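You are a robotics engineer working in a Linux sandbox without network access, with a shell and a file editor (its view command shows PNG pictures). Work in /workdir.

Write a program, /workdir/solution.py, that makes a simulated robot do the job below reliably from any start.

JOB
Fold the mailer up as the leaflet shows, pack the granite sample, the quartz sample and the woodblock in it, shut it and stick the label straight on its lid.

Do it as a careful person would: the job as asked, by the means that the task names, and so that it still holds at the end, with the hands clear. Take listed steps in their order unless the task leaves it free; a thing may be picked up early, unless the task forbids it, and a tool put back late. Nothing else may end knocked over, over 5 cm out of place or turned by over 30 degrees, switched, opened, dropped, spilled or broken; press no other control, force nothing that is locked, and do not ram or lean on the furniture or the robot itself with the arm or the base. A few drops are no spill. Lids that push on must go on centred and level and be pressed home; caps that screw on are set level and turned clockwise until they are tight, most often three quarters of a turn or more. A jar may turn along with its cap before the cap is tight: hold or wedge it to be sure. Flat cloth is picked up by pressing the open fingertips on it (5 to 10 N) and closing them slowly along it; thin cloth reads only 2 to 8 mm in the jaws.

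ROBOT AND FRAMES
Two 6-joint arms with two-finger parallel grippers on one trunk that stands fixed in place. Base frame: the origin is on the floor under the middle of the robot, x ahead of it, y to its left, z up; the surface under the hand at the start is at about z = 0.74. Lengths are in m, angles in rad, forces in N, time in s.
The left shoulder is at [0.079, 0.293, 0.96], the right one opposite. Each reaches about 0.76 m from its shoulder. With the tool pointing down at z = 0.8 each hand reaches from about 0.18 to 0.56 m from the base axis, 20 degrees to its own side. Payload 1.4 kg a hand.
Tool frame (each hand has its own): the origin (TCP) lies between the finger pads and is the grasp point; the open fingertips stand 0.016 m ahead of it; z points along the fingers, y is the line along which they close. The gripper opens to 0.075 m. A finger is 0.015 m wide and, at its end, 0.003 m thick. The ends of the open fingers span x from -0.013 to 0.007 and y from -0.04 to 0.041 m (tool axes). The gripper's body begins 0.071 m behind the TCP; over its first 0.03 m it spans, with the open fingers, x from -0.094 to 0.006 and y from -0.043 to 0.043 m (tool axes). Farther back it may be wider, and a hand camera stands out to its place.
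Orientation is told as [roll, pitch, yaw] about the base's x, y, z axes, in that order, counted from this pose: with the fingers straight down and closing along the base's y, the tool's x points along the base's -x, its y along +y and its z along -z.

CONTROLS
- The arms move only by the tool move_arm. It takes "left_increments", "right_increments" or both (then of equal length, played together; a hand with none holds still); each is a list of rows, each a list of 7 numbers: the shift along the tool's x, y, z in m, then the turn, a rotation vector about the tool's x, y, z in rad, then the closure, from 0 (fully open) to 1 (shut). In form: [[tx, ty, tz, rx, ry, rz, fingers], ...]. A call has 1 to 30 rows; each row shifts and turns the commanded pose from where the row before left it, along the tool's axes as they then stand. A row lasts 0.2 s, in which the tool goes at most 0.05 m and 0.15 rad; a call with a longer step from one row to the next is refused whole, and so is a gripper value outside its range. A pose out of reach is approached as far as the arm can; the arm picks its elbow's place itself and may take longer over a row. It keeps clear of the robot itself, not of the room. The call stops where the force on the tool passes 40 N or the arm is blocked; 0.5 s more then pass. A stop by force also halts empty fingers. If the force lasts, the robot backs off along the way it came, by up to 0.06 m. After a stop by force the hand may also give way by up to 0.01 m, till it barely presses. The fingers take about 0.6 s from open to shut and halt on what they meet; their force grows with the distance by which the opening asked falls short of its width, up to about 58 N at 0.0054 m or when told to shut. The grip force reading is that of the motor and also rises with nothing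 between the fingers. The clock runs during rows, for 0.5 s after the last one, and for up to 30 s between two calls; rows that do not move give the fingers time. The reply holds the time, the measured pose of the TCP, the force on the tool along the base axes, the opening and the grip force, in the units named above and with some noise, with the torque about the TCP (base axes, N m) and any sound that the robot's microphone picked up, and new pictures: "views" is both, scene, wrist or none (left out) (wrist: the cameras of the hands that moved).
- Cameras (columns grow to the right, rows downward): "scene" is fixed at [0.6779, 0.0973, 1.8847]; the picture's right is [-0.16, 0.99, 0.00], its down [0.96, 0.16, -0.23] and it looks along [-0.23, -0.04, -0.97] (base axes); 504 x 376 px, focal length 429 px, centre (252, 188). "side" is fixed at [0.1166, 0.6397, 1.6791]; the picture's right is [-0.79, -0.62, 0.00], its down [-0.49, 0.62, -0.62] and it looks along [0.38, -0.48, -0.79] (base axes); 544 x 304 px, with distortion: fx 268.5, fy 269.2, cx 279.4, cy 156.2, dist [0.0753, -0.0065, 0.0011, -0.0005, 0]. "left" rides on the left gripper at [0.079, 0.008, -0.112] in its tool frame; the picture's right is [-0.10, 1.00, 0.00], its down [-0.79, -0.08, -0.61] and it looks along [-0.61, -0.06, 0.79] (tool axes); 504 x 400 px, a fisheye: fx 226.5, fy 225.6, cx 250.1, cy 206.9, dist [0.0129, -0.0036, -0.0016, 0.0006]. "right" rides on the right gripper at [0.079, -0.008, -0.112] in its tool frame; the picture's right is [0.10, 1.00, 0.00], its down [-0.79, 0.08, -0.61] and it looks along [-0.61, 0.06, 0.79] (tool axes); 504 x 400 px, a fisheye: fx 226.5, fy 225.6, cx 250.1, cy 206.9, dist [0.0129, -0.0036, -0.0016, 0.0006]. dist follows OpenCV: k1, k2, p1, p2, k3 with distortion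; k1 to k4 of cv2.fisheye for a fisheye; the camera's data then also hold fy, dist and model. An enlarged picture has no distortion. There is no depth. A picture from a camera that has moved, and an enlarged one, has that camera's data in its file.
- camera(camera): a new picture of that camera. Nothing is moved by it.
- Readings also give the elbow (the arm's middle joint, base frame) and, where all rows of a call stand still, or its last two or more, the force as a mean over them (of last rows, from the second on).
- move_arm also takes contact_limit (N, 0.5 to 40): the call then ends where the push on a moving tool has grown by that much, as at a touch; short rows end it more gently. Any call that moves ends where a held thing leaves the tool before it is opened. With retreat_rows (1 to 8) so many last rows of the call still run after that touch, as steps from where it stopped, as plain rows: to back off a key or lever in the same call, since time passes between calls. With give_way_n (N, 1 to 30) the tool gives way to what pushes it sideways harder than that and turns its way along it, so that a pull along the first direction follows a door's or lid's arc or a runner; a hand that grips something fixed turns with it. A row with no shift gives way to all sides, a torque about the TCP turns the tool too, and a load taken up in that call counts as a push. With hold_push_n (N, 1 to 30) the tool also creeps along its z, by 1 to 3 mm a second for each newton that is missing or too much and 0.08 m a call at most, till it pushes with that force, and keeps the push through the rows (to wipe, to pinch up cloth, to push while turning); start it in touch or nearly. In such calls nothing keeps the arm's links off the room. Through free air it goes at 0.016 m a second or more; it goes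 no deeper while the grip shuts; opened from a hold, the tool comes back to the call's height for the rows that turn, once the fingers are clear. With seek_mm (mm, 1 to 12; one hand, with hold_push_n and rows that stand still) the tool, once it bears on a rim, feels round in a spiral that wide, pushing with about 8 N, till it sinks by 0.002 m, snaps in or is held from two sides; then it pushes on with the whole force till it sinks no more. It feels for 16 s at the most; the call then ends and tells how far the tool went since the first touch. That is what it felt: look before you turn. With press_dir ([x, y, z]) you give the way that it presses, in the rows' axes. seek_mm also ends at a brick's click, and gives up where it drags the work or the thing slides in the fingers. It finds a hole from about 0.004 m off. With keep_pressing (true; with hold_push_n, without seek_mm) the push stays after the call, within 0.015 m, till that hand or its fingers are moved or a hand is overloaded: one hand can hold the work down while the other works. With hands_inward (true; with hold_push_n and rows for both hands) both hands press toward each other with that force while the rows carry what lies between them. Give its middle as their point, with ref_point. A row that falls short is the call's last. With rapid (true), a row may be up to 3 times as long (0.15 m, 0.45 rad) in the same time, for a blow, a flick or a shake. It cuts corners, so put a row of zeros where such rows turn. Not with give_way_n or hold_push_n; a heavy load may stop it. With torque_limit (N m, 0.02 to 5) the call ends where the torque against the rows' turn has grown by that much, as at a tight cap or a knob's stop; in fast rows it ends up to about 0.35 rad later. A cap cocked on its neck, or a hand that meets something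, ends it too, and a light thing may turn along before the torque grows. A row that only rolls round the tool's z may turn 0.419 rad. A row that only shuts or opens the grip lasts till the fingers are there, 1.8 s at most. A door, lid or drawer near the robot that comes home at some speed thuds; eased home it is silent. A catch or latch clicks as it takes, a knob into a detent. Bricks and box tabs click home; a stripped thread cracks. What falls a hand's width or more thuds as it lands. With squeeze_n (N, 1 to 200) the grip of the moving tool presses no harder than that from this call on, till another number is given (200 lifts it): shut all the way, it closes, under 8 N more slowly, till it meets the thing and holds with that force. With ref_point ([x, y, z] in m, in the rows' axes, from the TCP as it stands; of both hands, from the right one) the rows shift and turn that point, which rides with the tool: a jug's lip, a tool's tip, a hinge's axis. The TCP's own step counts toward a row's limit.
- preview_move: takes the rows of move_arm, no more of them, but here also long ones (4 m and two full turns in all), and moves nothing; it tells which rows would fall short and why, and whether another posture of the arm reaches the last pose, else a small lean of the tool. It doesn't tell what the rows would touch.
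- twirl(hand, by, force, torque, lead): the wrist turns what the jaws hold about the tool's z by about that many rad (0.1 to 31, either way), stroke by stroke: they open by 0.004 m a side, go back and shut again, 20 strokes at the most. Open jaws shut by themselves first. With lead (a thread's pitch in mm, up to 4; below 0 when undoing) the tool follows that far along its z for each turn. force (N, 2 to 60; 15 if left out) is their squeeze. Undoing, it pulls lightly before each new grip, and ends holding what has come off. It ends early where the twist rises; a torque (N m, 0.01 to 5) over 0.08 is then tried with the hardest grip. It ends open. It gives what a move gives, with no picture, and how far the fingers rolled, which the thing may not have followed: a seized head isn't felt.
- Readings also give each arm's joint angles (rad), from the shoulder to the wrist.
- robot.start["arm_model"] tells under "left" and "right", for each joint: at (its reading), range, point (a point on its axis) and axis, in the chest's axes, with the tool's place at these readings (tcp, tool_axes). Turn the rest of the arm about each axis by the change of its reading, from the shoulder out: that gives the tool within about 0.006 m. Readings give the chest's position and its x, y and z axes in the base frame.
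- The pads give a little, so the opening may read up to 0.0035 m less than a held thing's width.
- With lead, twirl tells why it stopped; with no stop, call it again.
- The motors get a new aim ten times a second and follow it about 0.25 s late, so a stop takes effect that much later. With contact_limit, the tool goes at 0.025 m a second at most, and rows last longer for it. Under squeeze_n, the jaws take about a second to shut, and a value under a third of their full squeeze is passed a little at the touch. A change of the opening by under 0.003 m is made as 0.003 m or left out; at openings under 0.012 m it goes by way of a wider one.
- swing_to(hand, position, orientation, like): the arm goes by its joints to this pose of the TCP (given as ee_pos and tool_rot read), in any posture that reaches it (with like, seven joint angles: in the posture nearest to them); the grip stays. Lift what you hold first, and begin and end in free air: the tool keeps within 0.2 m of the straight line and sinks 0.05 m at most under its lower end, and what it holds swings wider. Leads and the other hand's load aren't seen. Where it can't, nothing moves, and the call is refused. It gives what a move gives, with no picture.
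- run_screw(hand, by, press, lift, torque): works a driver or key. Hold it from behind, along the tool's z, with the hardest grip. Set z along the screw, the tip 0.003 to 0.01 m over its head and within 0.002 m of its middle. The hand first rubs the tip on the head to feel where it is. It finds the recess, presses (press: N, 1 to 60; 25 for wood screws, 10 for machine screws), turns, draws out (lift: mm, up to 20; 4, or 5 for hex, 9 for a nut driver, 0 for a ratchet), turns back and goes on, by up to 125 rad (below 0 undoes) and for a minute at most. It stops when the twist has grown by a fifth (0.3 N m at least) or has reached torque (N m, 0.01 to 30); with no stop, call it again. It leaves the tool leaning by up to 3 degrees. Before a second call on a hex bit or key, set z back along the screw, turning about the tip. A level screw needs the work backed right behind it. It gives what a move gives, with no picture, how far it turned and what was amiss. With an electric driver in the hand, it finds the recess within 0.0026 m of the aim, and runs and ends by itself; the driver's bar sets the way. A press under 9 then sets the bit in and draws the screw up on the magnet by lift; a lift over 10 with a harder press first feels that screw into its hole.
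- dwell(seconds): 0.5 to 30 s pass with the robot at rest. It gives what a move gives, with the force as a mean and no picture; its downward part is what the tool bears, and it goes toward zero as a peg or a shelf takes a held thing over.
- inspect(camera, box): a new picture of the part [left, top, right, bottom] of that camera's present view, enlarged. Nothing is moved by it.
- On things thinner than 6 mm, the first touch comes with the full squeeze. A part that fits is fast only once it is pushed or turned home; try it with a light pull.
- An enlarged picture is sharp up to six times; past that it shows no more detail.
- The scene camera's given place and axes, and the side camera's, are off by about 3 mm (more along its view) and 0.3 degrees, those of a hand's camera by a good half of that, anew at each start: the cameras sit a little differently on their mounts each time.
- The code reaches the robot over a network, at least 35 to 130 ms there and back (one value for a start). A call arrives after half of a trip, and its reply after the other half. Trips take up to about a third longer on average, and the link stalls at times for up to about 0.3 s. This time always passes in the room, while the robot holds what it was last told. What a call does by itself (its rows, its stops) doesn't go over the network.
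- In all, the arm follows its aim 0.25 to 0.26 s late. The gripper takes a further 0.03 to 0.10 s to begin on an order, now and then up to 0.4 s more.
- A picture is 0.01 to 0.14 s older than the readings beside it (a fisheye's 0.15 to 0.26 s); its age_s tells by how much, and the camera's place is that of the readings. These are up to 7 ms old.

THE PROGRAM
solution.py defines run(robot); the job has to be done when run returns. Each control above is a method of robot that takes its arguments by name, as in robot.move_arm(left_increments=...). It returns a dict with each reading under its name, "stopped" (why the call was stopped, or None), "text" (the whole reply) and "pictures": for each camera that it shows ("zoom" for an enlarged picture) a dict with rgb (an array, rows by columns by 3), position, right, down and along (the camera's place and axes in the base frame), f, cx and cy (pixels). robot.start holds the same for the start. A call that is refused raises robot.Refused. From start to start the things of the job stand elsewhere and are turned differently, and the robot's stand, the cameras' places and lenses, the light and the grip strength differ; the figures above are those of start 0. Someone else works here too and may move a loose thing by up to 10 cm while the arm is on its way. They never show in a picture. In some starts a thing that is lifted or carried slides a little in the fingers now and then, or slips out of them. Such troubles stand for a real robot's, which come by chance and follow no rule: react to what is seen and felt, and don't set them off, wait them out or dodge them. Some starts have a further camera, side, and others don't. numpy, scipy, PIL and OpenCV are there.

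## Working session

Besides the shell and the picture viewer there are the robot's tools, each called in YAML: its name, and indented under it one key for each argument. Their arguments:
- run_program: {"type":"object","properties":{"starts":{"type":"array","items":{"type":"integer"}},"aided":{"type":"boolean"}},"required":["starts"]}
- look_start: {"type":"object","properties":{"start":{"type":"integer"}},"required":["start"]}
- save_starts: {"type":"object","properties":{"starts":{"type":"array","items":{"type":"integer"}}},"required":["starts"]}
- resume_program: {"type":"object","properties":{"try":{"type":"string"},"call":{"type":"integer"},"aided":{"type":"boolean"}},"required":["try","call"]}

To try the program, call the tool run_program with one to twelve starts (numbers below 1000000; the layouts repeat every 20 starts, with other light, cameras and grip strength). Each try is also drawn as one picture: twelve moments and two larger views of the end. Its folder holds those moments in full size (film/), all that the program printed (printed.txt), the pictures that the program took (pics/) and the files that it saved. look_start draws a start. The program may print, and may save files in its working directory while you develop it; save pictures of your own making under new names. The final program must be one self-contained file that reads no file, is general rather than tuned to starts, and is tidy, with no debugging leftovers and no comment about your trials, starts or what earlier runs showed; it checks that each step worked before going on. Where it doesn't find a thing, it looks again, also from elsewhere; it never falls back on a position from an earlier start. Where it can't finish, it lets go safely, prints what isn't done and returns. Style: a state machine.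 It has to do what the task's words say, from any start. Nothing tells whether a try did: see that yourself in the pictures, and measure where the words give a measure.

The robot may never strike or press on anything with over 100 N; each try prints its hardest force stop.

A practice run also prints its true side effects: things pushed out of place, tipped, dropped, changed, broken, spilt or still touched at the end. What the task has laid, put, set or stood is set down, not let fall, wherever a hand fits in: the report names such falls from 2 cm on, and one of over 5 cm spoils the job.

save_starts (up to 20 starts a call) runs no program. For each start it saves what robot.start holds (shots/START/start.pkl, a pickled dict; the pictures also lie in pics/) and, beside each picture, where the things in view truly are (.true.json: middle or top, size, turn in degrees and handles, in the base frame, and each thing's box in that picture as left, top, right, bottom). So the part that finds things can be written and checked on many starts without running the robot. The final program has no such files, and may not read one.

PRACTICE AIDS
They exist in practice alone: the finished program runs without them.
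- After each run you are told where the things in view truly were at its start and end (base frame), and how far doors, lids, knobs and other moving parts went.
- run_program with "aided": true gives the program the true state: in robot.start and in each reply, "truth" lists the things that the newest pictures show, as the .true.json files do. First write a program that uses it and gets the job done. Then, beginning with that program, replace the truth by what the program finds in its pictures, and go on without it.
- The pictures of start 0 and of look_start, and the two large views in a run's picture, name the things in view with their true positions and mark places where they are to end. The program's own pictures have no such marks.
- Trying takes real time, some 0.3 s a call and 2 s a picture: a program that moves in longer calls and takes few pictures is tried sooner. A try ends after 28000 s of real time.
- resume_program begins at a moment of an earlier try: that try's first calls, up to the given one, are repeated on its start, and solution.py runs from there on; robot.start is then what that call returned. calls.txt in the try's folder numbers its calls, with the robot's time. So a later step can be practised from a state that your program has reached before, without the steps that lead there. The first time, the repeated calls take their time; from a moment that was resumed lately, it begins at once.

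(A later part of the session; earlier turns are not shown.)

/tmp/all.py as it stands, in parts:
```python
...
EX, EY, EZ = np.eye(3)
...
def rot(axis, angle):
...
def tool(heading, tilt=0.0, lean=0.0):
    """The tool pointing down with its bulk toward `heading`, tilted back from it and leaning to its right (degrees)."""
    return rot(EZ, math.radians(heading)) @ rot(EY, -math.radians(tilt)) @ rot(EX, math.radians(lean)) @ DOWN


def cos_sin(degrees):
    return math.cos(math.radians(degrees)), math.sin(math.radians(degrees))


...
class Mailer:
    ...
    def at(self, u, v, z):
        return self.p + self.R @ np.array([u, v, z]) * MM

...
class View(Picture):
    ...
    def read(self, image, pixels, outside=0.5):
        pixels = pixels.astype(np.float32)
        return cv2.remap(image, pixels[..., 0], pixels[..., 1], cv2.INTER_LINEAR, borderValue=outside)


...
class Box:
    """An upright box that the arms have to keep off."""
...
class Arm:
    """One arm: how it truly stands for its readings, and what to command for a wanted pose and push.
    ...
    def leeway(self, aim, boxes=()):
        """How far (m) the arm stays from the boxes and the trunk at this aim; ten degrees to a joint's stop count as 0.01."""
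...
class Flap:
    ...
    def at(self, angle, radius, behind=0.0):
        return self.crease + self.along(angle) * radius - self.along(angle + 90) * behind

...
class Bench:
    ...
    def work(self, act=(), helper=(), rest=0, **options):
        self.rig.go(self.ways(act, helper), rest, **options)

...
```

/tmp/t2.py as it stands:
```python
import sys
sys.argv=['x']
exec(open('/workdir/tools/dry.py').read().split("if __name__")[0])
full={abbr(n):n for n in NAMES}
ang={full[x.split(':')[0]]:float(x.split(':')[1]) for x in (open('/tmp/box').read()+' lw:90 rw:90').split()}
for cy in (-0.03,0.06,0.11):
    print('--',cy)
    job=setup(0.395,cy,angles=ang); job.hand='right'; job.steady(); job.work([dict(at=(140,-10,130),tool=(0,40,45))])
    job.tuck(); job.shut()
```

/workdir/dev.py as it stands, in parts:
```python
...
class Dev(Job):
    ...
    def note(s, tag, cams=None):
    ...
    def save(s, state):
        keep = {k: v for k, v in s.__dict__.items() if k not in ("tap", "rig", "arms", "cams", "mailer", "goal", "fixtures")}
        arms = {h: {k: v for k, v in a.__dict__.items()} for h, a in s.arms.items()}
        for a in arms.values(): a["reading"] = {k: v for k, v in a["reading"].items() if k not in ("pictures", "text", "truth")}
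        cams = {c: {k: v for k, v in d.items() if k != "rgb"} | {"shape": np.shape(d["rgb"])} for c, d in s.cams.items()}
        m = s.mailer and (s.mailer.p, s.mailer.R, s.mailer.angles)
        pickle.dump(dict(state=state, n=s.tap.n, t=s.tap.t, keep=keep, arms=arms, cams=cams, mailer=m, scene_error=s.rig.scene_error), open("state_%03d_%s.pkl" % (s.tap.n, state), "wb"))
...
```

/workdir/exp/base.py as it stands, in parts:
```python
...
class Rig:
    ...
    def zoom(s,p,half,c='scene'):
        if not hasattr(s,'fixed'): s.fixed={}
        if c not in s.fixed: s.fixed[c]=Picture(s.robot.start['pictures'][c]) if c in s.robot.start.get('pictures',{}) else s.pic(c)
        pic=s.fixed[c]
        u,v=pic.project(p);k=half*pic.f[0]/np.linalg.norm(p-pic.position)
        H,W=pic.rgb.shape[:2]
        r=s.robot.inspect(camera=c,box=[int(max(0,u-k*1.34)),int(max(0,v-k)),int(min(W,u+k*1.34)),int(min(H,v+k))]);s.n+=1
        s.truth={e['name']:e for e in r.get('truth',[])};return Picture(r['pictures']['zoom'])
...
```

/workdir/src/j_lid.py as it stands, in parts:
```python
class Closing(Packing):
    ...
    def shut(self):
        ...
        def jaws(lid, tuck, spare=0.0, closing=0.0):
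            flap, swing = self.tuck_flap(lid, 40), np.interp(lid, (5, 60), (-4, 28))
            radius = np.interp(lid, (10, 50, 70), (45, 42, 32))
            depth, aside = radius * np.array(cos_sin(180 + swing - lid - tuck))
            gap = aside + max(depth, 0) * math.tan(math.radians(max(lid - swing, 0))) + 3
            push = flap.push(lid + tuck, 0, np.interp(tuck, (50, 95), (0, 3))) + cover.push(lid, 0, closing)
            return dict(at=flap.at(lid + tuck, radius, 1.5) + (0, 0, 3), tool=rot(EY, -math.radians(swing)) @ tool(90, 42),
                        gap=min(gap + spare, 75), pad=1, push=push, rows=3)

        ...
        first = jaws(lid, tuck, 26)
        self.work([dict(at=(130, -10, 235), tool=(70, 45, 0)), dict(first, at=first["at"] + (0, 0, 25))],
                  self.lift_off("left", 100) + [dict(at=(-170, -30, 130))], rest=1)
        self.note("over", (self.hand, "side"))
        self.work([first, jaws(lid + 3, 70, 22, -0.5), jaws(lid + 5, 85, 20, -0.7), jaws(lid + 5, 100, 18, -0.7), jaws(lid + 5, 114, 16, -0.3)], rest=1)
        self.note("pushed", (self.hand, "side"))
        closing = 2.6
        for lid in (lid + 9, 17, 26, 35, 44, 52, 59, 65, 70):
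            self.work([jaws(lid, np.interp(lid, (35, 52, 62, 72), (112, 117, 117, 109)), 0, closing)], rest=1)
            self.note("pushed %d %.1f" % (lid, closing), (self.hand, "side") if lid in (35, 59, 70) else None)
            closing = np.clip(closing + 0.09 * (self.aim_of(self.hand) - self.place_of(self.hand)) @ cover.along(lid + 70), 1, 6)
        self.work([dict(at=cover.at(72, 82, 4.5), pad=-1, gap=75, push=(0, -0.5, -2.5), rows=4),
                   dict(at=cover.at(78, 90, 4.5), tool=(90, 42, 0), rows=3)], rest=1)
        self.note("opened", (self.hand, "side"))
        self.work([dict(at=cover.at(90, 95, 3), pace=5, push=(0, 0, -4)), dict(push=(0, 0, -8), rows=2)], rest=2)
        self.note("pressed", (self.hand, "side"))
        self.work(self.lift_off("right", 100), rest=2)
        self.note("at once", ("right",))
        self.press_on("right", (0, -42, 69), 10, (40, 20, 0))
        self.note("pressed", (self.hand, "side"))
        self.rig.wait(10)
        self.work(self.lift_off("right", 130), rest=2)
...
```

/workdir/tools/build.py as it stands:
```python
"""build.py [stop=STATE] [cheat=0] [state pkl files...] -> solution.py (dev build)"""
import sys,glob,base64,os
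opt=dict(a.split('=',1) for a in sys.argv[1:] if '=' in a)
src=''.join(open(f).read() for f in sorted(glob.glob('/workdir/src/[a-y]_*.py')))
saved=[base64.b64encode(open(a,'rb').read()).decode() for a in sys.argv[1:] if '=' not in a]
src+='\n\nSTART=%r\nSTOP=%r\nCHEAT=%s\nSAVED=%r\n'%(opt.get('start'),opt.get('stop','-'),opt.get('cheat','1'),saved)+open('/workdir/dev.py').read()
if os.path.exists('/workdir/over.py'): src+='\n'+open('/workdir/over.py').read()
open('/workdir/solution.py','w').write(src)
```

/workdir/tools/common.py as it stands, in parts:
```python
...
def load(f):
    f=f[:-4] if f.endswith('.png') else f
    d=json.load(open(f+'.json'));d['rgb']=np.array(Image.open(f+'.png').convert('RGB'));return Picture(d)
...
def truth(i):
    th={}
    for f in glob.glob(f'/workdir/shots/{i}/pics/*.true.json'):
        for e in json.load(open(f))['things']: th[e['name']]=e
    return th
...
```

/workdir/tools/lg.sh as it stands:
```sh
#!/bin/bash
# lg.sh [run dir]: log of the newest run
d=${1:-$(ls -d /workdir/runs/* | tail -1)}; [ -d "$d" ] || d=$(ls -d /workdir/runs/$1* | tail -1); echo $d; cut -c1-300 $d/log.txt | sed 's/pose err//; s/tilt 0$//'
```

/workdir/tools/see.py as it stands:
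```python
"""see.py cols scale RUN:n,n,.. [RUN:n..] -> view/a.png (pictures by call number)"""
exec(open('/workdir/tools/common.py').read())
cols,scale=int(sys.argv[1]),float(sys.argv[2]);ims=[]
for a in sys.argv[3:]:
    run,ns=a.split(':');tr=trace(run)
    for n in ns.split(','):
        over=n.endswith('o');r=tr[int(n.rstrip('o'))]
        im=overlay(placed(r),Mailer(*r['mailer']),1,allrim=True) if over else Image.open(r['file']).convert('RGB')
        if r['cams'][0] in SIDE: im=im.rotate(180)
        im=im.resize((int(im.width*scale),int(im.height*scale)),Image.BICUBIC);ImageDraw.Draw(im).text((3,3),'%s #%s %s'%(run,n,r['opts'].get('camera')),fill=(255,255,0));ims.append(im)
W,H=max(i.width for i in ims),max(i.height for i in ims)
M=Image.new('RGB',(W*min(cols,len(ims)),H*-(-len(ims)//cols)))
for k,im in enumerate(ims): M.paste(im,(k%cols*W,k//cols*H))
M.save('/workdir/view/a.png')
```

View /workdir/view/a.png

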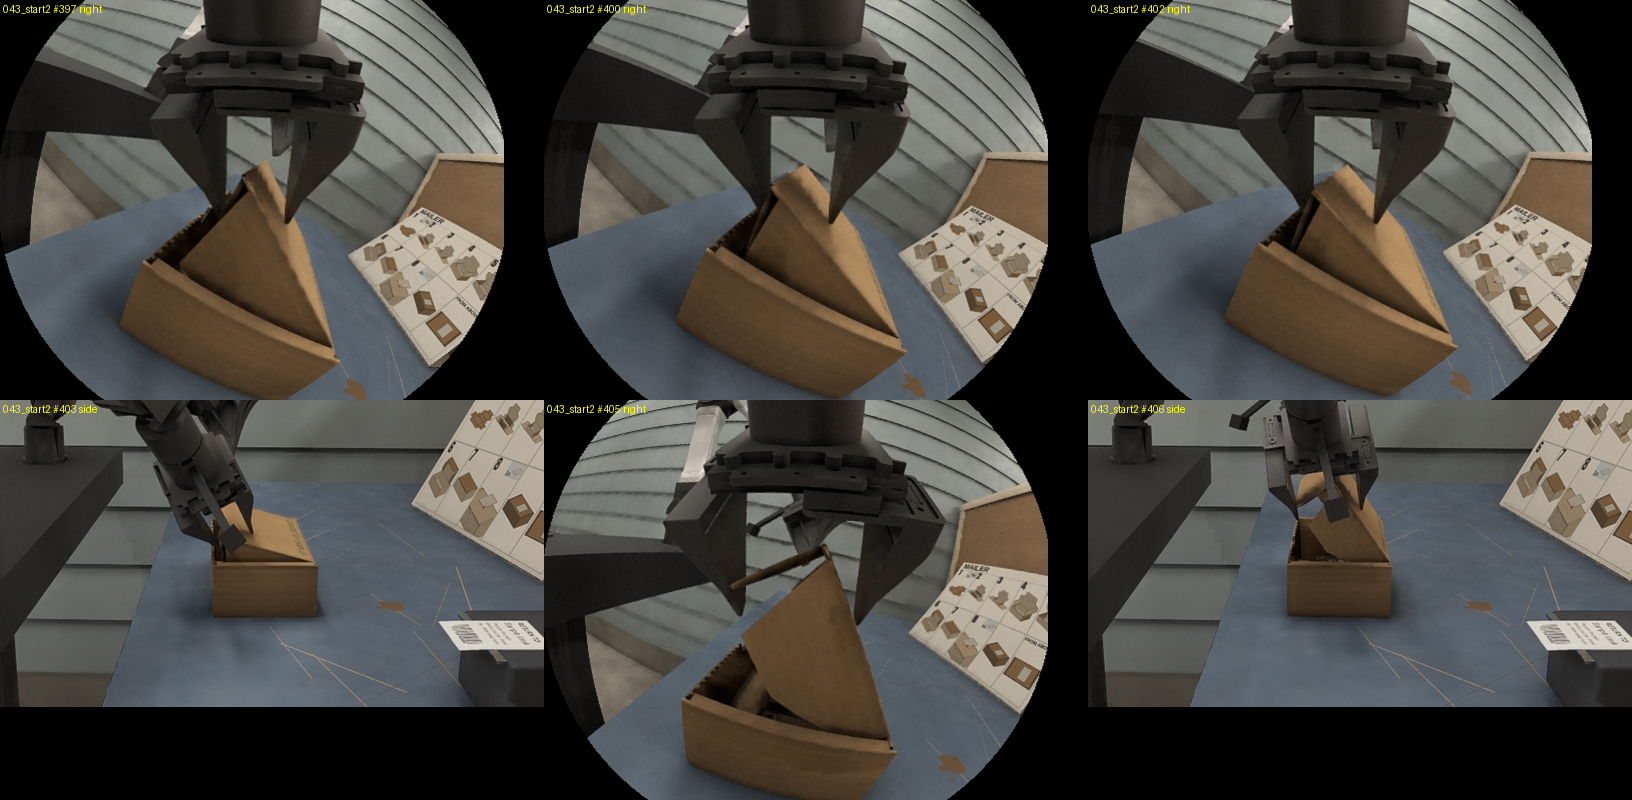

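```bash
cd /workdir && python - <<'E'
s=open('src/j_lid.py').read()
s=s.replace("(112, 117, 117, 109)","(109, 113, 113, 108)").replace("(50, 95), (0, 3))","(50, 95), (0, 2.6))")
a=s.index("        self.work([dict(at=cover.at(72, 82, 4.5)"); b=s.index('        self.note("opened"')
s=s[:a]+'''        self.work([dict(at=cover.at(75, 88, 4.5), tool=rot(EY, -0.2) @ tool(90, 40), pad=-1, gap=44, push=(0, -1, -3), rows=3),
                   dict(at=cover.at(81, 93, 4.5), tool=(90, 36, 0), gap=50, rows=3)], rest=1)
'''+s[b:]
open('src/j_lid.py','w').write(s)
E
python tools/build.py runs/039_start2/state_361_tuck.pkl && python /tmp/t2.py | grep -v "tuck:1\|r:tuck"
```

```text
-- -0.03
   press_on:839<steady:1291 r n=8 l:lo=-2@2 l:lt=-2@2 l:lfe=2@2 l:li=1@2
   shut:1362 r n=16 l:lfe=2@0 l:lo=-2@0 l:lt=-2@0 l:li=1@0
-- 0.06
   press_on:839<steady:1291 r n=8 l:lo=-2@2 l:lt=-2@2 l:lfe=2@2 l:li=1@2
   shut:1362 r n=17 l:lfe=2@0 l:lo=-2@0 l:lt=-2@0 l:li=1@0
-- 0.11
   press_on:839<steady:1291 r n=8 l:lo=-2@2 l:lt=-2@2 l:lfe=2@2 l:li=1@2
   shut:1362 r n=19 l:lfe=2@0 l:lo=-2@0 l:lt=-2@0 l:li=1@0
```

resume_program:
  try: "039_start2"
  call: 361
  aided: true

```text
start 2: the program ran to its end; ended at 700 s after 62 calls; force stops 0; side effects: none; picture: runs/044_start2/film.png
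truly, at the start (base frame, m): mailer middle [0.415, 0.061, 0.741], turned -70.0 degrees; granite sample middle [0.54, 0.474, 0.749], turned 45.0 degrees; mailer inside top [0.418, 0.063, 0.743], turned -70.0 degrees; quartz sample middle [0.612, 0.324, 0.749], turned 15.0 degrees; woodblock middle [0.342, -0.261, 0.749], turned -23.0 degrees; label middle [0.596, -0.253, 0.815], turned -88.0 degrees; mailer right front ear middle [0.373, -0.088, 0.741], turned to -0.0 degrees (shut 90.0, open 0.0); mailer front wall middle [0.33, 0.031, 0.741], turned to 0.0 degrees (shut 90.0, open 0.0); mailer right outer wall middle [0.46, -0.066, 0.741], turned to -0.0 degrees (shut 90.0, open 0.0); mailer right wall top middle [0.472, -0.099, 0.741], turned to 0.0 degrees (shut 90.0, open 0.0); mailer right inner wall middle [0.484, -0.131, 0.741], turned to 0.0 degrees (shut 90.0, open 0.0); mailer right back ear middle [0.541, -0.027, 0.741], turned to 0.0 degrees (shut 90.0, open 0.0); mailer left front ear middle [0.288, 0.15, 0.741], turned to -0.0 degrees (shut 90.0, open 0.0); mailer back wall middle [0.5, 0.092, 0.741], turned to -0.0 degrees (shut 90.0, open 0.0); mailer left inner wall middle [0.345, 0.253, 0.741], turned to 0.0 degrees (shut 90.0, open 0.0); mailer left outer wall middle [0.369, 0.188, 0.741], turned to -0.0 degrees (shut 90.0, open 0.0)
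truly, at the end (base frame, m): granite sample middle [0.399, 0.107, 0.752], turned 94.0 degrees; quartz sample middle [0.407, 0.055, 0.752], turned -89.0 degrees; woodblock middle [0.403, 0.003, 0.752], turned -92.0 degrees; label middle [0.596, -0.253, 0.815], turned -88.0 degrees; mailer lid middle [0.395, 0.059, 0.802], turned to 91.1 degrees (shut 90.0, open 0.0); mailer front wall middle [0.336, 0.056, 0.773], turned to 89.2 degrees (shut 90.0, open 0.0); mailer tuck flap middle [0.339, 0.057, 0.772], turned to 88.5 degrees (shut 90.0, open 0.0); mailer left wall top middle [0.392, 0.159, 0.805], turned to 88.7 degrees (shut 90.0, open 0.0); mailer right wall top middle [0.399, -0.042, 0.805], turned to 81.0 degrees (shut 90.0, open 0.0); mailer left front ear middle [0.359, 0.157, 0.772], turned to 89.5 degrees (shut 90.0, open 0.0); mailer left outer wall middle [0.392, 0.162, 0.773], turned to 89.6 degrees (shut 90.0, open 0.0); mailer right lid wing middle [0.399, -0.031, 0.779], turned to 94.6 degrees (shut 90.0, open 0.0); mailer left lid wing middle [0.393, 0.15, 0.779], turned to 90.7 degrees (shut 90.0, open 0.0); mailer left inner wall middle [0.392, 0.155, 0.774], turned to 90.7 degrees (shut 90.0, open 0.0); mailer back wall middle [0.454, 0.061, 0.773], turned to 91.2 degrees (shut 90.0, open 0.0); mailer right front ear middle [0.366, -0.043, 0.772], turned to 89.5 degrees (shut 90.0, open 0.0)
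truly, parts that move: mailer right front ear turns from 90 (shut) to 0 (open) degrees: -0 at the start, -0 to 89.5 on the way, 89.5 at the end; mailer front wall turns from 90 (shut) to 0 (open) degrees: 0 at the start, 0 to 89.6 on the way, 89.2 at the end; mailer right outer wall turns from 90 (shut) to 0 (open) degrees: -0 at the start, -0 to 89.6 on the way, 89.6 at the end; mailer right wall top turns from 90 (shut) to 0 (open) degrees: 0 at the start, 0 to 81 on the way, 81 at the end; mailer right inner wall turns from 90 (shut) to 0 (open) degrees: 0 at the start, 0 to 98.3 on the way, 98.3 at the end; mailer right back ear turns from 90 (shut) to 0 (open) degrees: 0 at the start, 0 to 89.5 on the way, 89.5 at the end; mailer left front ear turns from 90 (shut) to 0 (open) degrees: -0 at the start, -0 to 90 on the way, 89.5 at the end; mailer back wall turns from 90 (shut) to 0 (open) degrees: -0 at the start, -0 to 91.2 on the way, 91.2 at the end
```

```bash
cd /workdir && tools/lg.sh | sed -E 's/ (lfe|lbe|lo|ro|lt|li|rt|ri)=[0-9]+//g' | tail -n +8
```

```text
== shut #375 t634
over #377 t638 r [ 40  24 238] d[ 2  1 -6] F[0 1 0] w64.2/0 | lid=1 tuck=47 lw=91 rw=96 |  [0.5 1.7 1.7] -0.2 
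pushed #380 t642 r [ 40   7 160] d[1 1 2] F[ 1  1 -3] w60.4/1 | back=91 lid=4 tuck=112 lw=91 rw=96 |  [0.5 1.7 1.7] -0.2 
pushed 10 2.6 #383 t643 r [ 40  -1 160] d[ 2 -5 -7] F[ 1 -2 -2] w44.6/2 | lid=11 tuck=115 lw=91 rw=96 |  [0.6 2.7 1.7] 0.8 
pushed 17 2.2 #385 t646 r [ 40 -11 152] d[ 2 -2 -4] F[ 0 -1 -2] w47.7/1 | lid=14 tuck=114 lw=91 rw=96 |  [0.6 2.7 1.7] 0.8 
pushed 26 2.1 #387 t647 r [ 40 -23 140] d[1 4 1] F[ 0 -1 -4] w47.7/1 | lid=19 tuck=115 lw=91 rw=96 |  [0.6 2.7 1.7] 0.8 
pushed 35 2.5 #389 t648 r [ 40 -33 127] d[1 7 4] F[-1  0 -5] w45.8/0 | fron=90 lid=26 tuck=118 lw=91 rw=95 |  [0.6 2.7 1.7] 0.8 
pushed 44 3.2 #392 t650 r [ 40 -40 112] d[1 5 5] F[ 0  0 -5] w46.0/1 | fron=90 back=91 lid=35 tuck=120 lw=91 rw=95 |  [0.6 2.7 1.7] 0.8 
pushed 52 3.7 #394 t652 r [ 40 -43  99] d[1 5 5] F[ 1  1 -6] w46.2/3 | fron=90 back=91 lid=43 tuck=121 lw=91 rw=95 |  [0.6 2.7 1.7] 0.8 
   TEXT #395 stopped in row 4 (right hand): the held thing left the tool; the commanded pose is now the measured one
pushed 59 4.3 #397 t654 r [ 40 -46  89] d[-1  2  4] F[ 0  1 -6] w42.4/4 | fron=90 back=91 lid=55 tuck=120 lw=91 rw=95 |  [1.6 2.7 1.7] 0.8 
pushed 65 4.7 #400 t656 r [ 40 -48  82] d[ 0 -6 -7] F[ 2  0 -4] w42.4/4 | fron=90 back=91 lid=70 tuck=110 lw=91 rw=95 |  [1.6 2.7 1.7] 0.8 
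pushed 70 3.8 #402 t657 r [ 40 -51  75] d[ 1 -6 -7] F[ 1  1 -3] w42.2/2 | fron=90 back=91 lid=74 tuck=108 lw=91 rw=95 |  [1.6 2.7 1.7] 0.8 
opened #405 t660 r [ 40 -32  83] d[ 6 -7 -9] F[-1  0 -2] w51.3/0 | fron=89 lid=85 tuck=94 lw=91 rw=95 |  [1.7 4.7 1.7] 1.8 
pressed #408 t662 r [ 40 -36  68] d[ 5 -3 -2] F[ -2   0 -14] w51.1/0 | fron=89 back=91 lid=91 tuck=88 rw=95 |  [1.7 4.7 1.7] 1.8 
at once #411 t664 r [ 40 -36 100] d[ 1 -4 -3] F[0 0 1] w51.1/0 | fron=89 lid=91 tuck=88 rw=95 |  [1.7 4.7 1.7] 1.8 
pressed #414 t670 r [ -4 -35  68] d[ 1 -4 -4] F[ -1   1 -11] w0.0/42 | fron=89 back=91 lid=91 tuck=88 lw=91 rfe=90 rw=95 |  [1.7 4.7 1.7] 1.8 
shut #418 t682 r [ -4 -35 130] d[ 1 -2 -5] F[0 0 0] w0.0/42 | fron=89 lid=91 tuck=88 lw=91 rw=95 |  [1.7 4.7 1.7] 1.8 
later #422 t698 r [ -4 -35 130] d[ 1 -2 -4] F[0 0 0] w0.0/42 | fron=89 lid=91 tuck=88 lw=91 rw=95 |  [1.7 4.7 1.7] 1.8 
```

```bash
cd /workdir
ls runs/044_start2/*.pkl; python tools/see.py 3 1 044_start2:418,419,420; python - <<'E'
import json,glob
for i in range(20):
    t=json.load(open(glob.glob('/workdir/shots/%d/pics/*scene.true.json'%i)[0]))
    t=t if isinstance(t,list) else t.get('things',t)
    for e in t:
        if 'label' in e['name'] or 'feed' in e['name']: print(i,{k:v for k,v in e.items() if k!='box'})
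E
```

```text
runs/044_start2/state_375_shut.pkl
runs/044_start2/state_423_None.pkl
runs/044_start2/trace.pkl
0 {'name': 'label', 'centre': [0.694, -0.269, 0.815], 'size': [0.06, 0.08, 0.0], 'yaw': -117.0, 'tilt': 0, 'foot_top_z': [0.815, 0.816]}
1 {'name': 'label', 'centre': [0.393, -0.308, 0.815], 'size': [0.06, 0.08, 0.0], 'yaw': -99.0, 'tilt': 0, 'foot_top_z': [0.815, 0.816]}
2 {'name': 'label', 'centre': [0.596, -0.253, 0.815], 'size': [0.06, 0.08, 0.0], 'yaw': -88.0, 'tilt': 0, 'foot_top_z': [0.815, 0.816]}
3 {'name': 'label', 'centre': [0.567, -0.387, 0.815], 'size': [0.06, 0.08, 0.0], 'yaw': -88.0, 'tilt': 0, 'foot_top_z': [0.815, 0.816]}
3 {'name': 'label feeder', 'centre': [0.61, -0.385, 0.777], 'size': [0.12, 0.118, 0.075], 'yaw': -88.0, 'tilt': 0, 'foot_top_z': [0.74, 0.815]}
4 {'name': 'label', 'centre': [0.636, -0.391, 0.815], 'size': [0.06, 0.08, 0.0], 'yaw': -65.0, 'tilt': 0, 'foot_top_z': [0.815, 0.816]}
5 {'name': 'label', 'centre': [0.621, -0.227, 0.815], 'size': [0.06, 0.08, 0.0], 'yaw': -105.0, 'tilt': 0, 'foot_top_z': [0.815, 0.816]}
6 {'name': 'label', 'centre': [0.44, -0.254, 0.815], 'size': [0.06, 0.08, 0.0], 'yaw': -98.0, 'tilt': 0, 'foot_top_z': [0.815, 0.816]}
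7 {'name': 'label', 'centre': [0.478, -0.271, 0.815], 'size': [0.06, 0.08, 0.0], 'yaw': -88.0, 'tilt': 0, 'foot_top_z': [0.815, 0.816]}
8 {'name': 'label', 'centre': [0.478, -0.317, 0.815], 'size': [0.06, 0.08, 0.0], 'yaw': -82.0, 'tilt': 0, 'foot_top_z': [0.815, 0.816]}
9 {'name': 'label', 'centre': [0.532, -0.187, 0.815], 'size': [0.06, 0.08, 0.0], 'yaw': -95.0, 'tilt': 0, 'foot_top_z': [0.815, 0.816]}
10 {'name': 'label', 'centre': [0.546, -0.13, 0.815], 'size': [0.06, 0.08, 0.0], 'yaw': -98.0, 'tilt': 0, 'foot_top_z': [0.815, 0.816]}
11 {'name': 'label', 'centre': [0.478, -0.414, 0.815], 'size': [0.06, 0.08, 0.0], 'yaw': -81.0, 'tilt': 0, 'foot_top_z': [0.815, 0.816]}
12 {'name': 'label', 'centre': [0.525, -0.244, 0.815], 'size': [0.06, 0.08, 0.0], 'yaw': -72.0, 'tilt': 0, 'foot_top_z': [0.815, 0.816]}
13 {'name': 'label', 'centre': [0.656, -0.085, 0.815], 'size': [0.06, 0.08, 0.0], 'yaw': -107.0, 'tilt': 0, 'foot_top_z': [0.815, 0.816]}
14 {'name': 'label', 'centre': [0.612, -0.31, 0.815], 'size': [0.06, 0.08, 0.0], 'yaw': -70.0, 'tilt': 0, 'foot_top_z': [0.815, 0.816]}
15 {'name': 'label', 'centre': [0.705, -0.188, 0.815], 'size': [0.06, 0.08, 0.0], 'yaw': -81.0, 'tilt': 0, 'foot_top_z': [0.815, 0.816]}
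16 {'name': 'label', 'centre': [0.411, -0.256, 0.815], 'size': [0.06, 0.08, 0.0], 'yaw': -63.0, 'tilt': 0, 'foot_top_z': [0.815, 0.816]}
17 {'name': 'label', 'centre': [0.524, -0.238, 0.815], 'size': [0.06, 0.08, 0.0], 'yaw': -121.0, 'tilt': 0, 'foot_top_z': [0.815, 0.816]}
18 {'name': 'label', 'centre': [0.689, -0.212, 0.815], 'size': [0.06, 0.08, 0.0], 'yaw': -67.0, 'tilt': 0, 'foot_top_z': [0.815, 0.816]}
19 {'name': 'label', 'centre': [0.493, -0.218, 0.815], 'size': [0.06, 0.08, 0.0], 'yaw': -81.0, 'tilt': 0, 'foot_top_z': [0.815, 0.816]}
```

View /workdir/runs/044_start2/film.png

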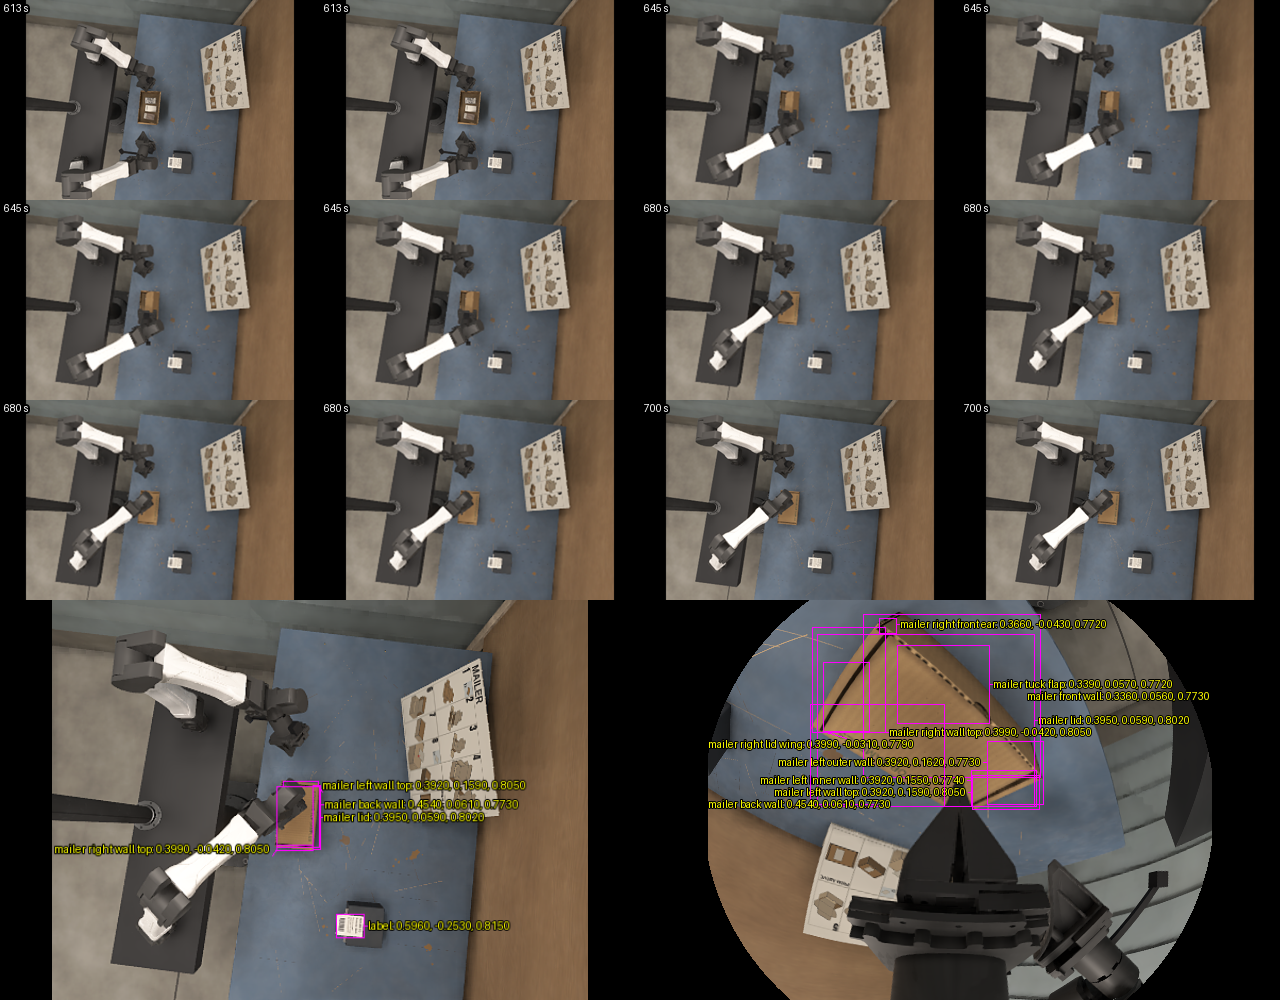

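```bash
cd /workdir && ls runs | head -50 | tr '\n' ' '; ls runs/001*/pics runs/002*/pics 2>/dev/null | head -40; ls view | head -40; cat tools/common.py
```

```text
002_start4 003_start2 004_start2 005_start2 006_start12 006_start17 006_start2 007_start12 007_start2 007_start8 008_start12 008_start17 008_start2 009_start12 009_start17 009_start2 010_start12 010_start17 010_start2 010_start8 011_start12 011_start17 011_start2 011_start3 011_start8 012_start12 012_start17 012_start2 012_start8 013_start12 013_start17 013_start2 014_start1 014_start12 014_start18 014_start2 014_start5 014_start8 015_start17 015_start2 015_start3 016_start1 016_start17 016_start18 016_start2 017_start1 017_start18 017_start2 018_start2 019_start2 runs/002_start4/pics:
000_left.json
000_left.png
000_right.json
000_right.png
000_scene.json
000_scene.png
000_side.json
000_side.png
001_zoom.json
001_zoom.png
002_zoom.json
002_zoom.png
003_zoom.json
003_zoom.png
004_zoom.json
004_zoom.png
005_zoom.json
005_zoom.png
006_zoom.json
006_zoom.png
007_zoom.json
007_zoom.png
008_zoom.json
008_zoom.png
009_zoom.json
009_zoom.png
010_left.json
010_left.png
a.png
b.png
caldata.pkl
l0.png
m.png
s0.png
scenes0.png
scenes1.png
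import sys,json,pickle,glob,os
_src=''.join(open(_f).read() for _f in sorted(glob.glob('/workdir/src/[a-y]_*.py')));open('/tmp/all.py','w').write(_src);exec(compile(_src,'/tmp/all.py','exec'))
def to_rpy(R): return Rotation.from_matrix(R @ DOWN).as_euler('xyz')
from PIL import Image,ImageDraw
np.set_printoptions(precision=4,suppress=True,linewidth=200)
def load(f):
    f=f[:-4] if f.endswith('.png') else f
    d=json.load(open(f+'.json'));d['rgb']=np.array(Image.open(f+'.png').convert('RGB'));return Picture(d)
def plane(pic,o,a,b,ra,rb,res,grid=0.01):
    A,B=np.meshgrid(np.arange(ra[0],ra[1],res),np.arange(rb[1],rb[0],-res))
    im=Image.fromarray(pic.sample(o+A[...,None]*a+B[...,None]*b))
    if grid:
        d=ImageDraw.Draw(im,'RGBA')
        for k in range(int(np.ceil(ra[0]/grid)),int(ra[1]/grid)+1):
            x=(k*grid-ra[0])/res;d.line([x,0,x,im.height],fill=(0,255,255,160 if k%5==0 else 50))
            if k%2==0:d.text((x+1,0),str(round(k*grid*1000)),fill=(255,255,0))
        for k in range(int(np.ceil(rb[0]/grid)),int(rb[1]/grid)+1):
            y=(rb[1]-k*grid)/res;d.line([0,y,im.width,y],fill=(0,255,255,160 if k%5==0 else 50))
            if k%2==0:d.text((0,y),str(round(k*grid*1000)),fill=(255,255,0))
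    return im
HALF=np.array([(0,-111),(8,-114),(11,-122),(100.5,-122),(100.5,-120.5),(130,-118.5),(155,-104),(155,-61.5),(167,-60.5),(167,-56.5),(234.5,-53.5),(234.5,53.5),(167,56.5),(167,60.5),(155,61.5),(155,104),(130,118.5),(100.5,120.5),(100,126.5),(110,131),(120,139),(130,150),(138,161),(146.5,174),(146.5,211.5),(92.5,230),(92.5,237),(87.5,237),(87.5,272),(86,280),(81,287.5),(74,292.5),(65,294)])*1e-3
OUT=np.r_[HALF,HALF[::-1]*[-1,1]]
def truth(i):
    th={}
    for f in glob.glob(f'/workdir/shots/{i}/pics/*.true.json'):
        for e in json.load(open(f))['things']: th[e['name']]=e
    return th
def loadv(f):
    f=f[:-4] if f.endswith('.png') else f
    d=json.load(open(f+'.json'));d['rgb']=np.array(Image.open(f+'.png').convert('RGB'));return View(d)
def overlay(v,m,scale=2,guess=None,allrim=False):
    im=Image.fromarray(v.rgb).resize((v.rgb.shape[1]*scale,v.rgb.shape[0]*scale),Image.BICUBIC);d=ImageDraw.Draw(im)
    def dots(px,col):
        for x,y in (px+0.5)*scale-0.5: d.rectangle([x-.5,y-.5,x+.5,y+.5],fill=col)
    if guess: dots(outline_points(v,guess)[2],(255,255,0))
    if allrim:
        fr=list(m.frames().values());dots(v.project(np.array([fr[n][1]+fr[n][0][:,:2]@uv*MM for n,uv in zip(RIM_PANEL,RIM_PLACE)])),(0,255,255))
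    _,P,px,ac=outline_points(v,m)
    if len(px):
        e=find_edges(v,px,ac,3);ok=np.abs(e)<1.2;dots(px[ok],(0,255,0));dots(px[~ok],(255,0,0))
    return im
def trace(run):
    """calls of a dev run; pictures get their file as rec['file']"""
    d=glob.glob('/workdir/runs/%s*'%run)[0] if not run.startswith('/') else run;out=[]
    with open(d+'/trace.pkl','rb') as f:
        while True:
            try: out.append(pickle.load(f))
            except EOFError: break
    fs=[f for f in sorted(glob.glob(d+'/pics/*.png'),key=lambda f:int(os.path.basename(f).split('_')[0]))]
    pics=[r for r in out if r['cams']]
    for r,f in zip(pics[::-1],fs[::-1]):
        assert f.endswith(r['cams'][0]+'.png'),(f,r['cams']);r['file']=f
    return {r['n']:r for r in out}
def placed(rec):
    """the view of a traced picture, where the program took it to be"""
    v=loadv(rec['file']);c=rec['cams'][0]
    if c in SIDE:
        a=Arm.__new__(Arm);a.hand=c;a.home=solve_arm(c,np.array([0.38,0.3*SIDE[c],0.85]),DOWN);a.__dict__.update({k:x for k,x in rec['arms'][c].items() if k!='q'});a.place_view(v,rec['arms'][c]['q'])
    elif rec['opts'].get('camera')=='scene':
        v.position=v.position+rec['scene_error'][:3];v.axes=v.axes@from_rotvec(rec['scene_error'][3:]).T
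    return v
```

```bash
cd /workdir && python - <<'E'
from PIL import Image
import glob
fs=sorted(glob.glob('runs/002_start4/pics/*zoom.png'))
ims=[Image.open(f).convert('RGB') for f in fs]
print([i.size for i in ims])
W,H=504,376
M=Image.new('RGB',(W*3,H*3))
for k,im in enumerate(ims[:9]): M.paste(im.resize((W,H)),(k%3*W,k//3*H))
M.save('view/a.png')
E
```

```text
[(504, 376), (504, 376), (504, 376), (504, 376), (504, 376), (504, 376), (504, 376), (504, 376), (504, 376)]
```

View /workdir/view/a.png

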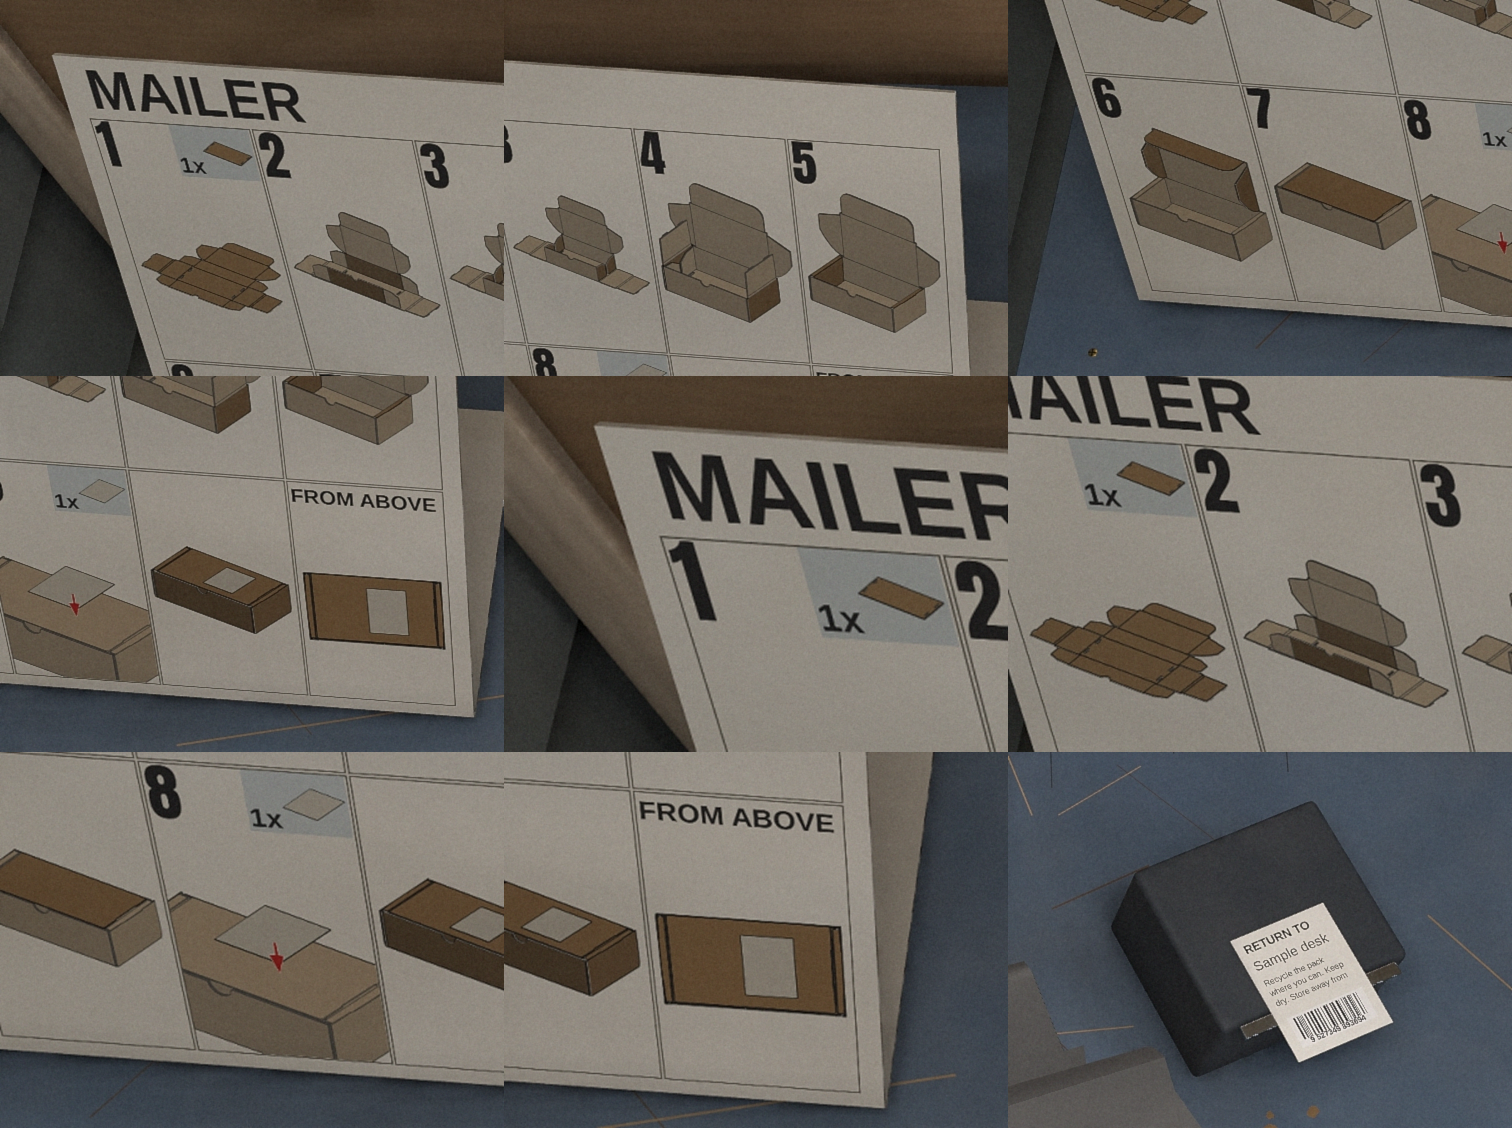

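```bash
cd /workdir && cat > /tmp/t3.py <<'E'
exec(open('/workdir/tools/common.py').read())
st=pickle.load(open('/workdir/shots/2/start.pkl','rb'))
arm=Arm('right',st)
TAB=Box((0.6,0,0.64),(1,2,0.2))
def ltool(head,pitch,roll):
    return tool(head,90-pitch)@rot(EZ,math.radians(roll))
for i in range(20):
    e=truth(i)['label'];c=np.array(e['centre']);h=e['yaw']+90;f=np.r_[cos_sin(h),0]
    feeder=Box(c+0.048*f-[0,0,0.04],(0.108,0.12,0.07),math.radians(h))
    out='%2d (%.2f,%.2f) h%4.0f '%(i,c[0],c[1],h)
    for roll in (90,-90):
        out+=' | '
        for p in (0,10,20,30,40,50,60):
            m=min(arm.leeway(dict(at=c-(0.022+b)*f+[0,0,z],tool=ltool(h,p,roll),pad=0,gap=0.02),[TAB]) for b,z in ((0,0),(0.04,0),(0.04,0.03)))
            out+='%4.0f'%max(-99,m*1000)
    print(out)
for cy in (-0.03,0.06,0.11):
  for cx in (0.395,0.43):
    out='box %s %s       '%(cx,cy)
    for roll in (90,-90):
        out+=' | '
        for p in (0,10,20,30,40,50,60):
            m=min(arm.leeway(dict(at=np.array([cx-0.022-b,cy-0.022,0.81+z]),tool=ltool(0,p,roll),pad=0,gap=0.01),[TAB]) for b,z in ((0,0),(0.04,0),(0.0,0.04)))
            out+='%4.0f'%max(-99,m*1000)
    print(out)
print(ltool(0,0,90))
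E
python /tmp/t3.py
```

```text
 0 (0.69,-0.27) h -27  |    0  19  12   6   1  -1  -3 |   14  34  43  48  50  33 -99
 1 (0.39,-0.31) h  -9  |  -99 -99 -92 -37  -7   3  13 |  -84 -68 -40  -5   1   9  18
 2 (0.60,-0.25) h   2  |  -26  -9  12  29  29  30  30 |  -24  -6  14  34  35  36  36
 3 (0.57,-0.39) h   2  |  -24  -6  16  36  42  45  46 |  -33 -15   7  22  21  20  19
 4 (0.64,-0.39) h  25  |    7  31  37  43  50  54  38 |   -8  14   7  -0  -5  -7  -8
 5 (0.62,-0.23) h -15  |  -18   1  16  12   9   7   6 |   -6  14  35  49  53  55  57
 6 (0.44,-0.25) h  -8  |  -77 -63 -37  -2   4  13  16 |  -56 -34  -3  10  16  23  32
 7 (0.48,-0.27) h   2  |  -61 -45 -19   7  13  22  33 |  -58 -41 -15   9  15  24  34
 8 (0.48,-0.32) h   8  |  -51 -31  -4  14  19  28  37 |  -63 -48 -22   6  12  21  22
 9 (0.53,-0.19) h  -5  |  -39 -21   3  15  13  11  11 |  -26  -5  19  35  41  49  54
10 (0.55,-0.13) h  -8  |  -27  -6  12   6   2   0  -1 |  -12  11  36  47  53  61  61
11 (0.48,-0.41) h   9  |  -32  -6  22  29  34  41  50 |  -52 -31  -3   7   4   3   2
12 (0.53,-0.24) h  18  |  -36 -17   7  25  31  40  46 |  -46 -28  -4  17  21  21  20
13 (0.66,-0.09) h -17  |    4  16   5  -2  -7 -10 -11 |   20  31  36  42  38  16 -99
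14 (0.61,-0.31) h  20  |   -9  10  32  48  52  54  55 |  -21  -3  17  13  10   9   8
15 (0.70,-0.19) h   9  |    1  16  29  30  30  31  31 |    1  17  30  31  32  32  31
16 (0.41,-0.26) h  27  |  -57 -28  -8  10  15  21  29 |  -87 -73 -48  -6  -1   7   8
17 (0.52,-0.24) h -31  |  -30   2  -5 -12 -16 -17 -17 |  -11  20  27  35  44  54  56
18 (0.69,-0.21) h  23  |    3  20  38  41  44  47  31 |   -4  12  22  19  17  16  15
19 (0.49,-0.22) h   9  |  -53 -36 -11  12  18  27  33 |  -51 -34  -9  14  20  28  37
box 0.395 -0.03        |  -46 -13 -16 -14 -16 -17 -16 |  -23 -51 -23 -10  15  46  56
box 0.43 -0.03        |  -41 -13 -19  -6 -10 -11 -11 |  -20 -24  -6  25  46  53  60
box 0.395 0.06        |  -23 -20 -17 -24 -27 -27 -26 |  -23 -46 -23 -10  15  46  48
box 0.43 0.06        |  -20 -24  -8 -16 -20 -22 -22 |   -2 -17   3  25  43  53  47
box 0.395 0.11        |  -12 -16 -21 -28 -31 -31 -31 |  -54 -44 -23 -10  15  46  38
box 0.43 0.11        |   -9 -20 -13 -21 -25 -26 -26 |  -32 -15   7  25  42  50  37
[[-0.  0.  1.]
 [ 1.  0.  0.]
 [-0.  1. -0.]]
```

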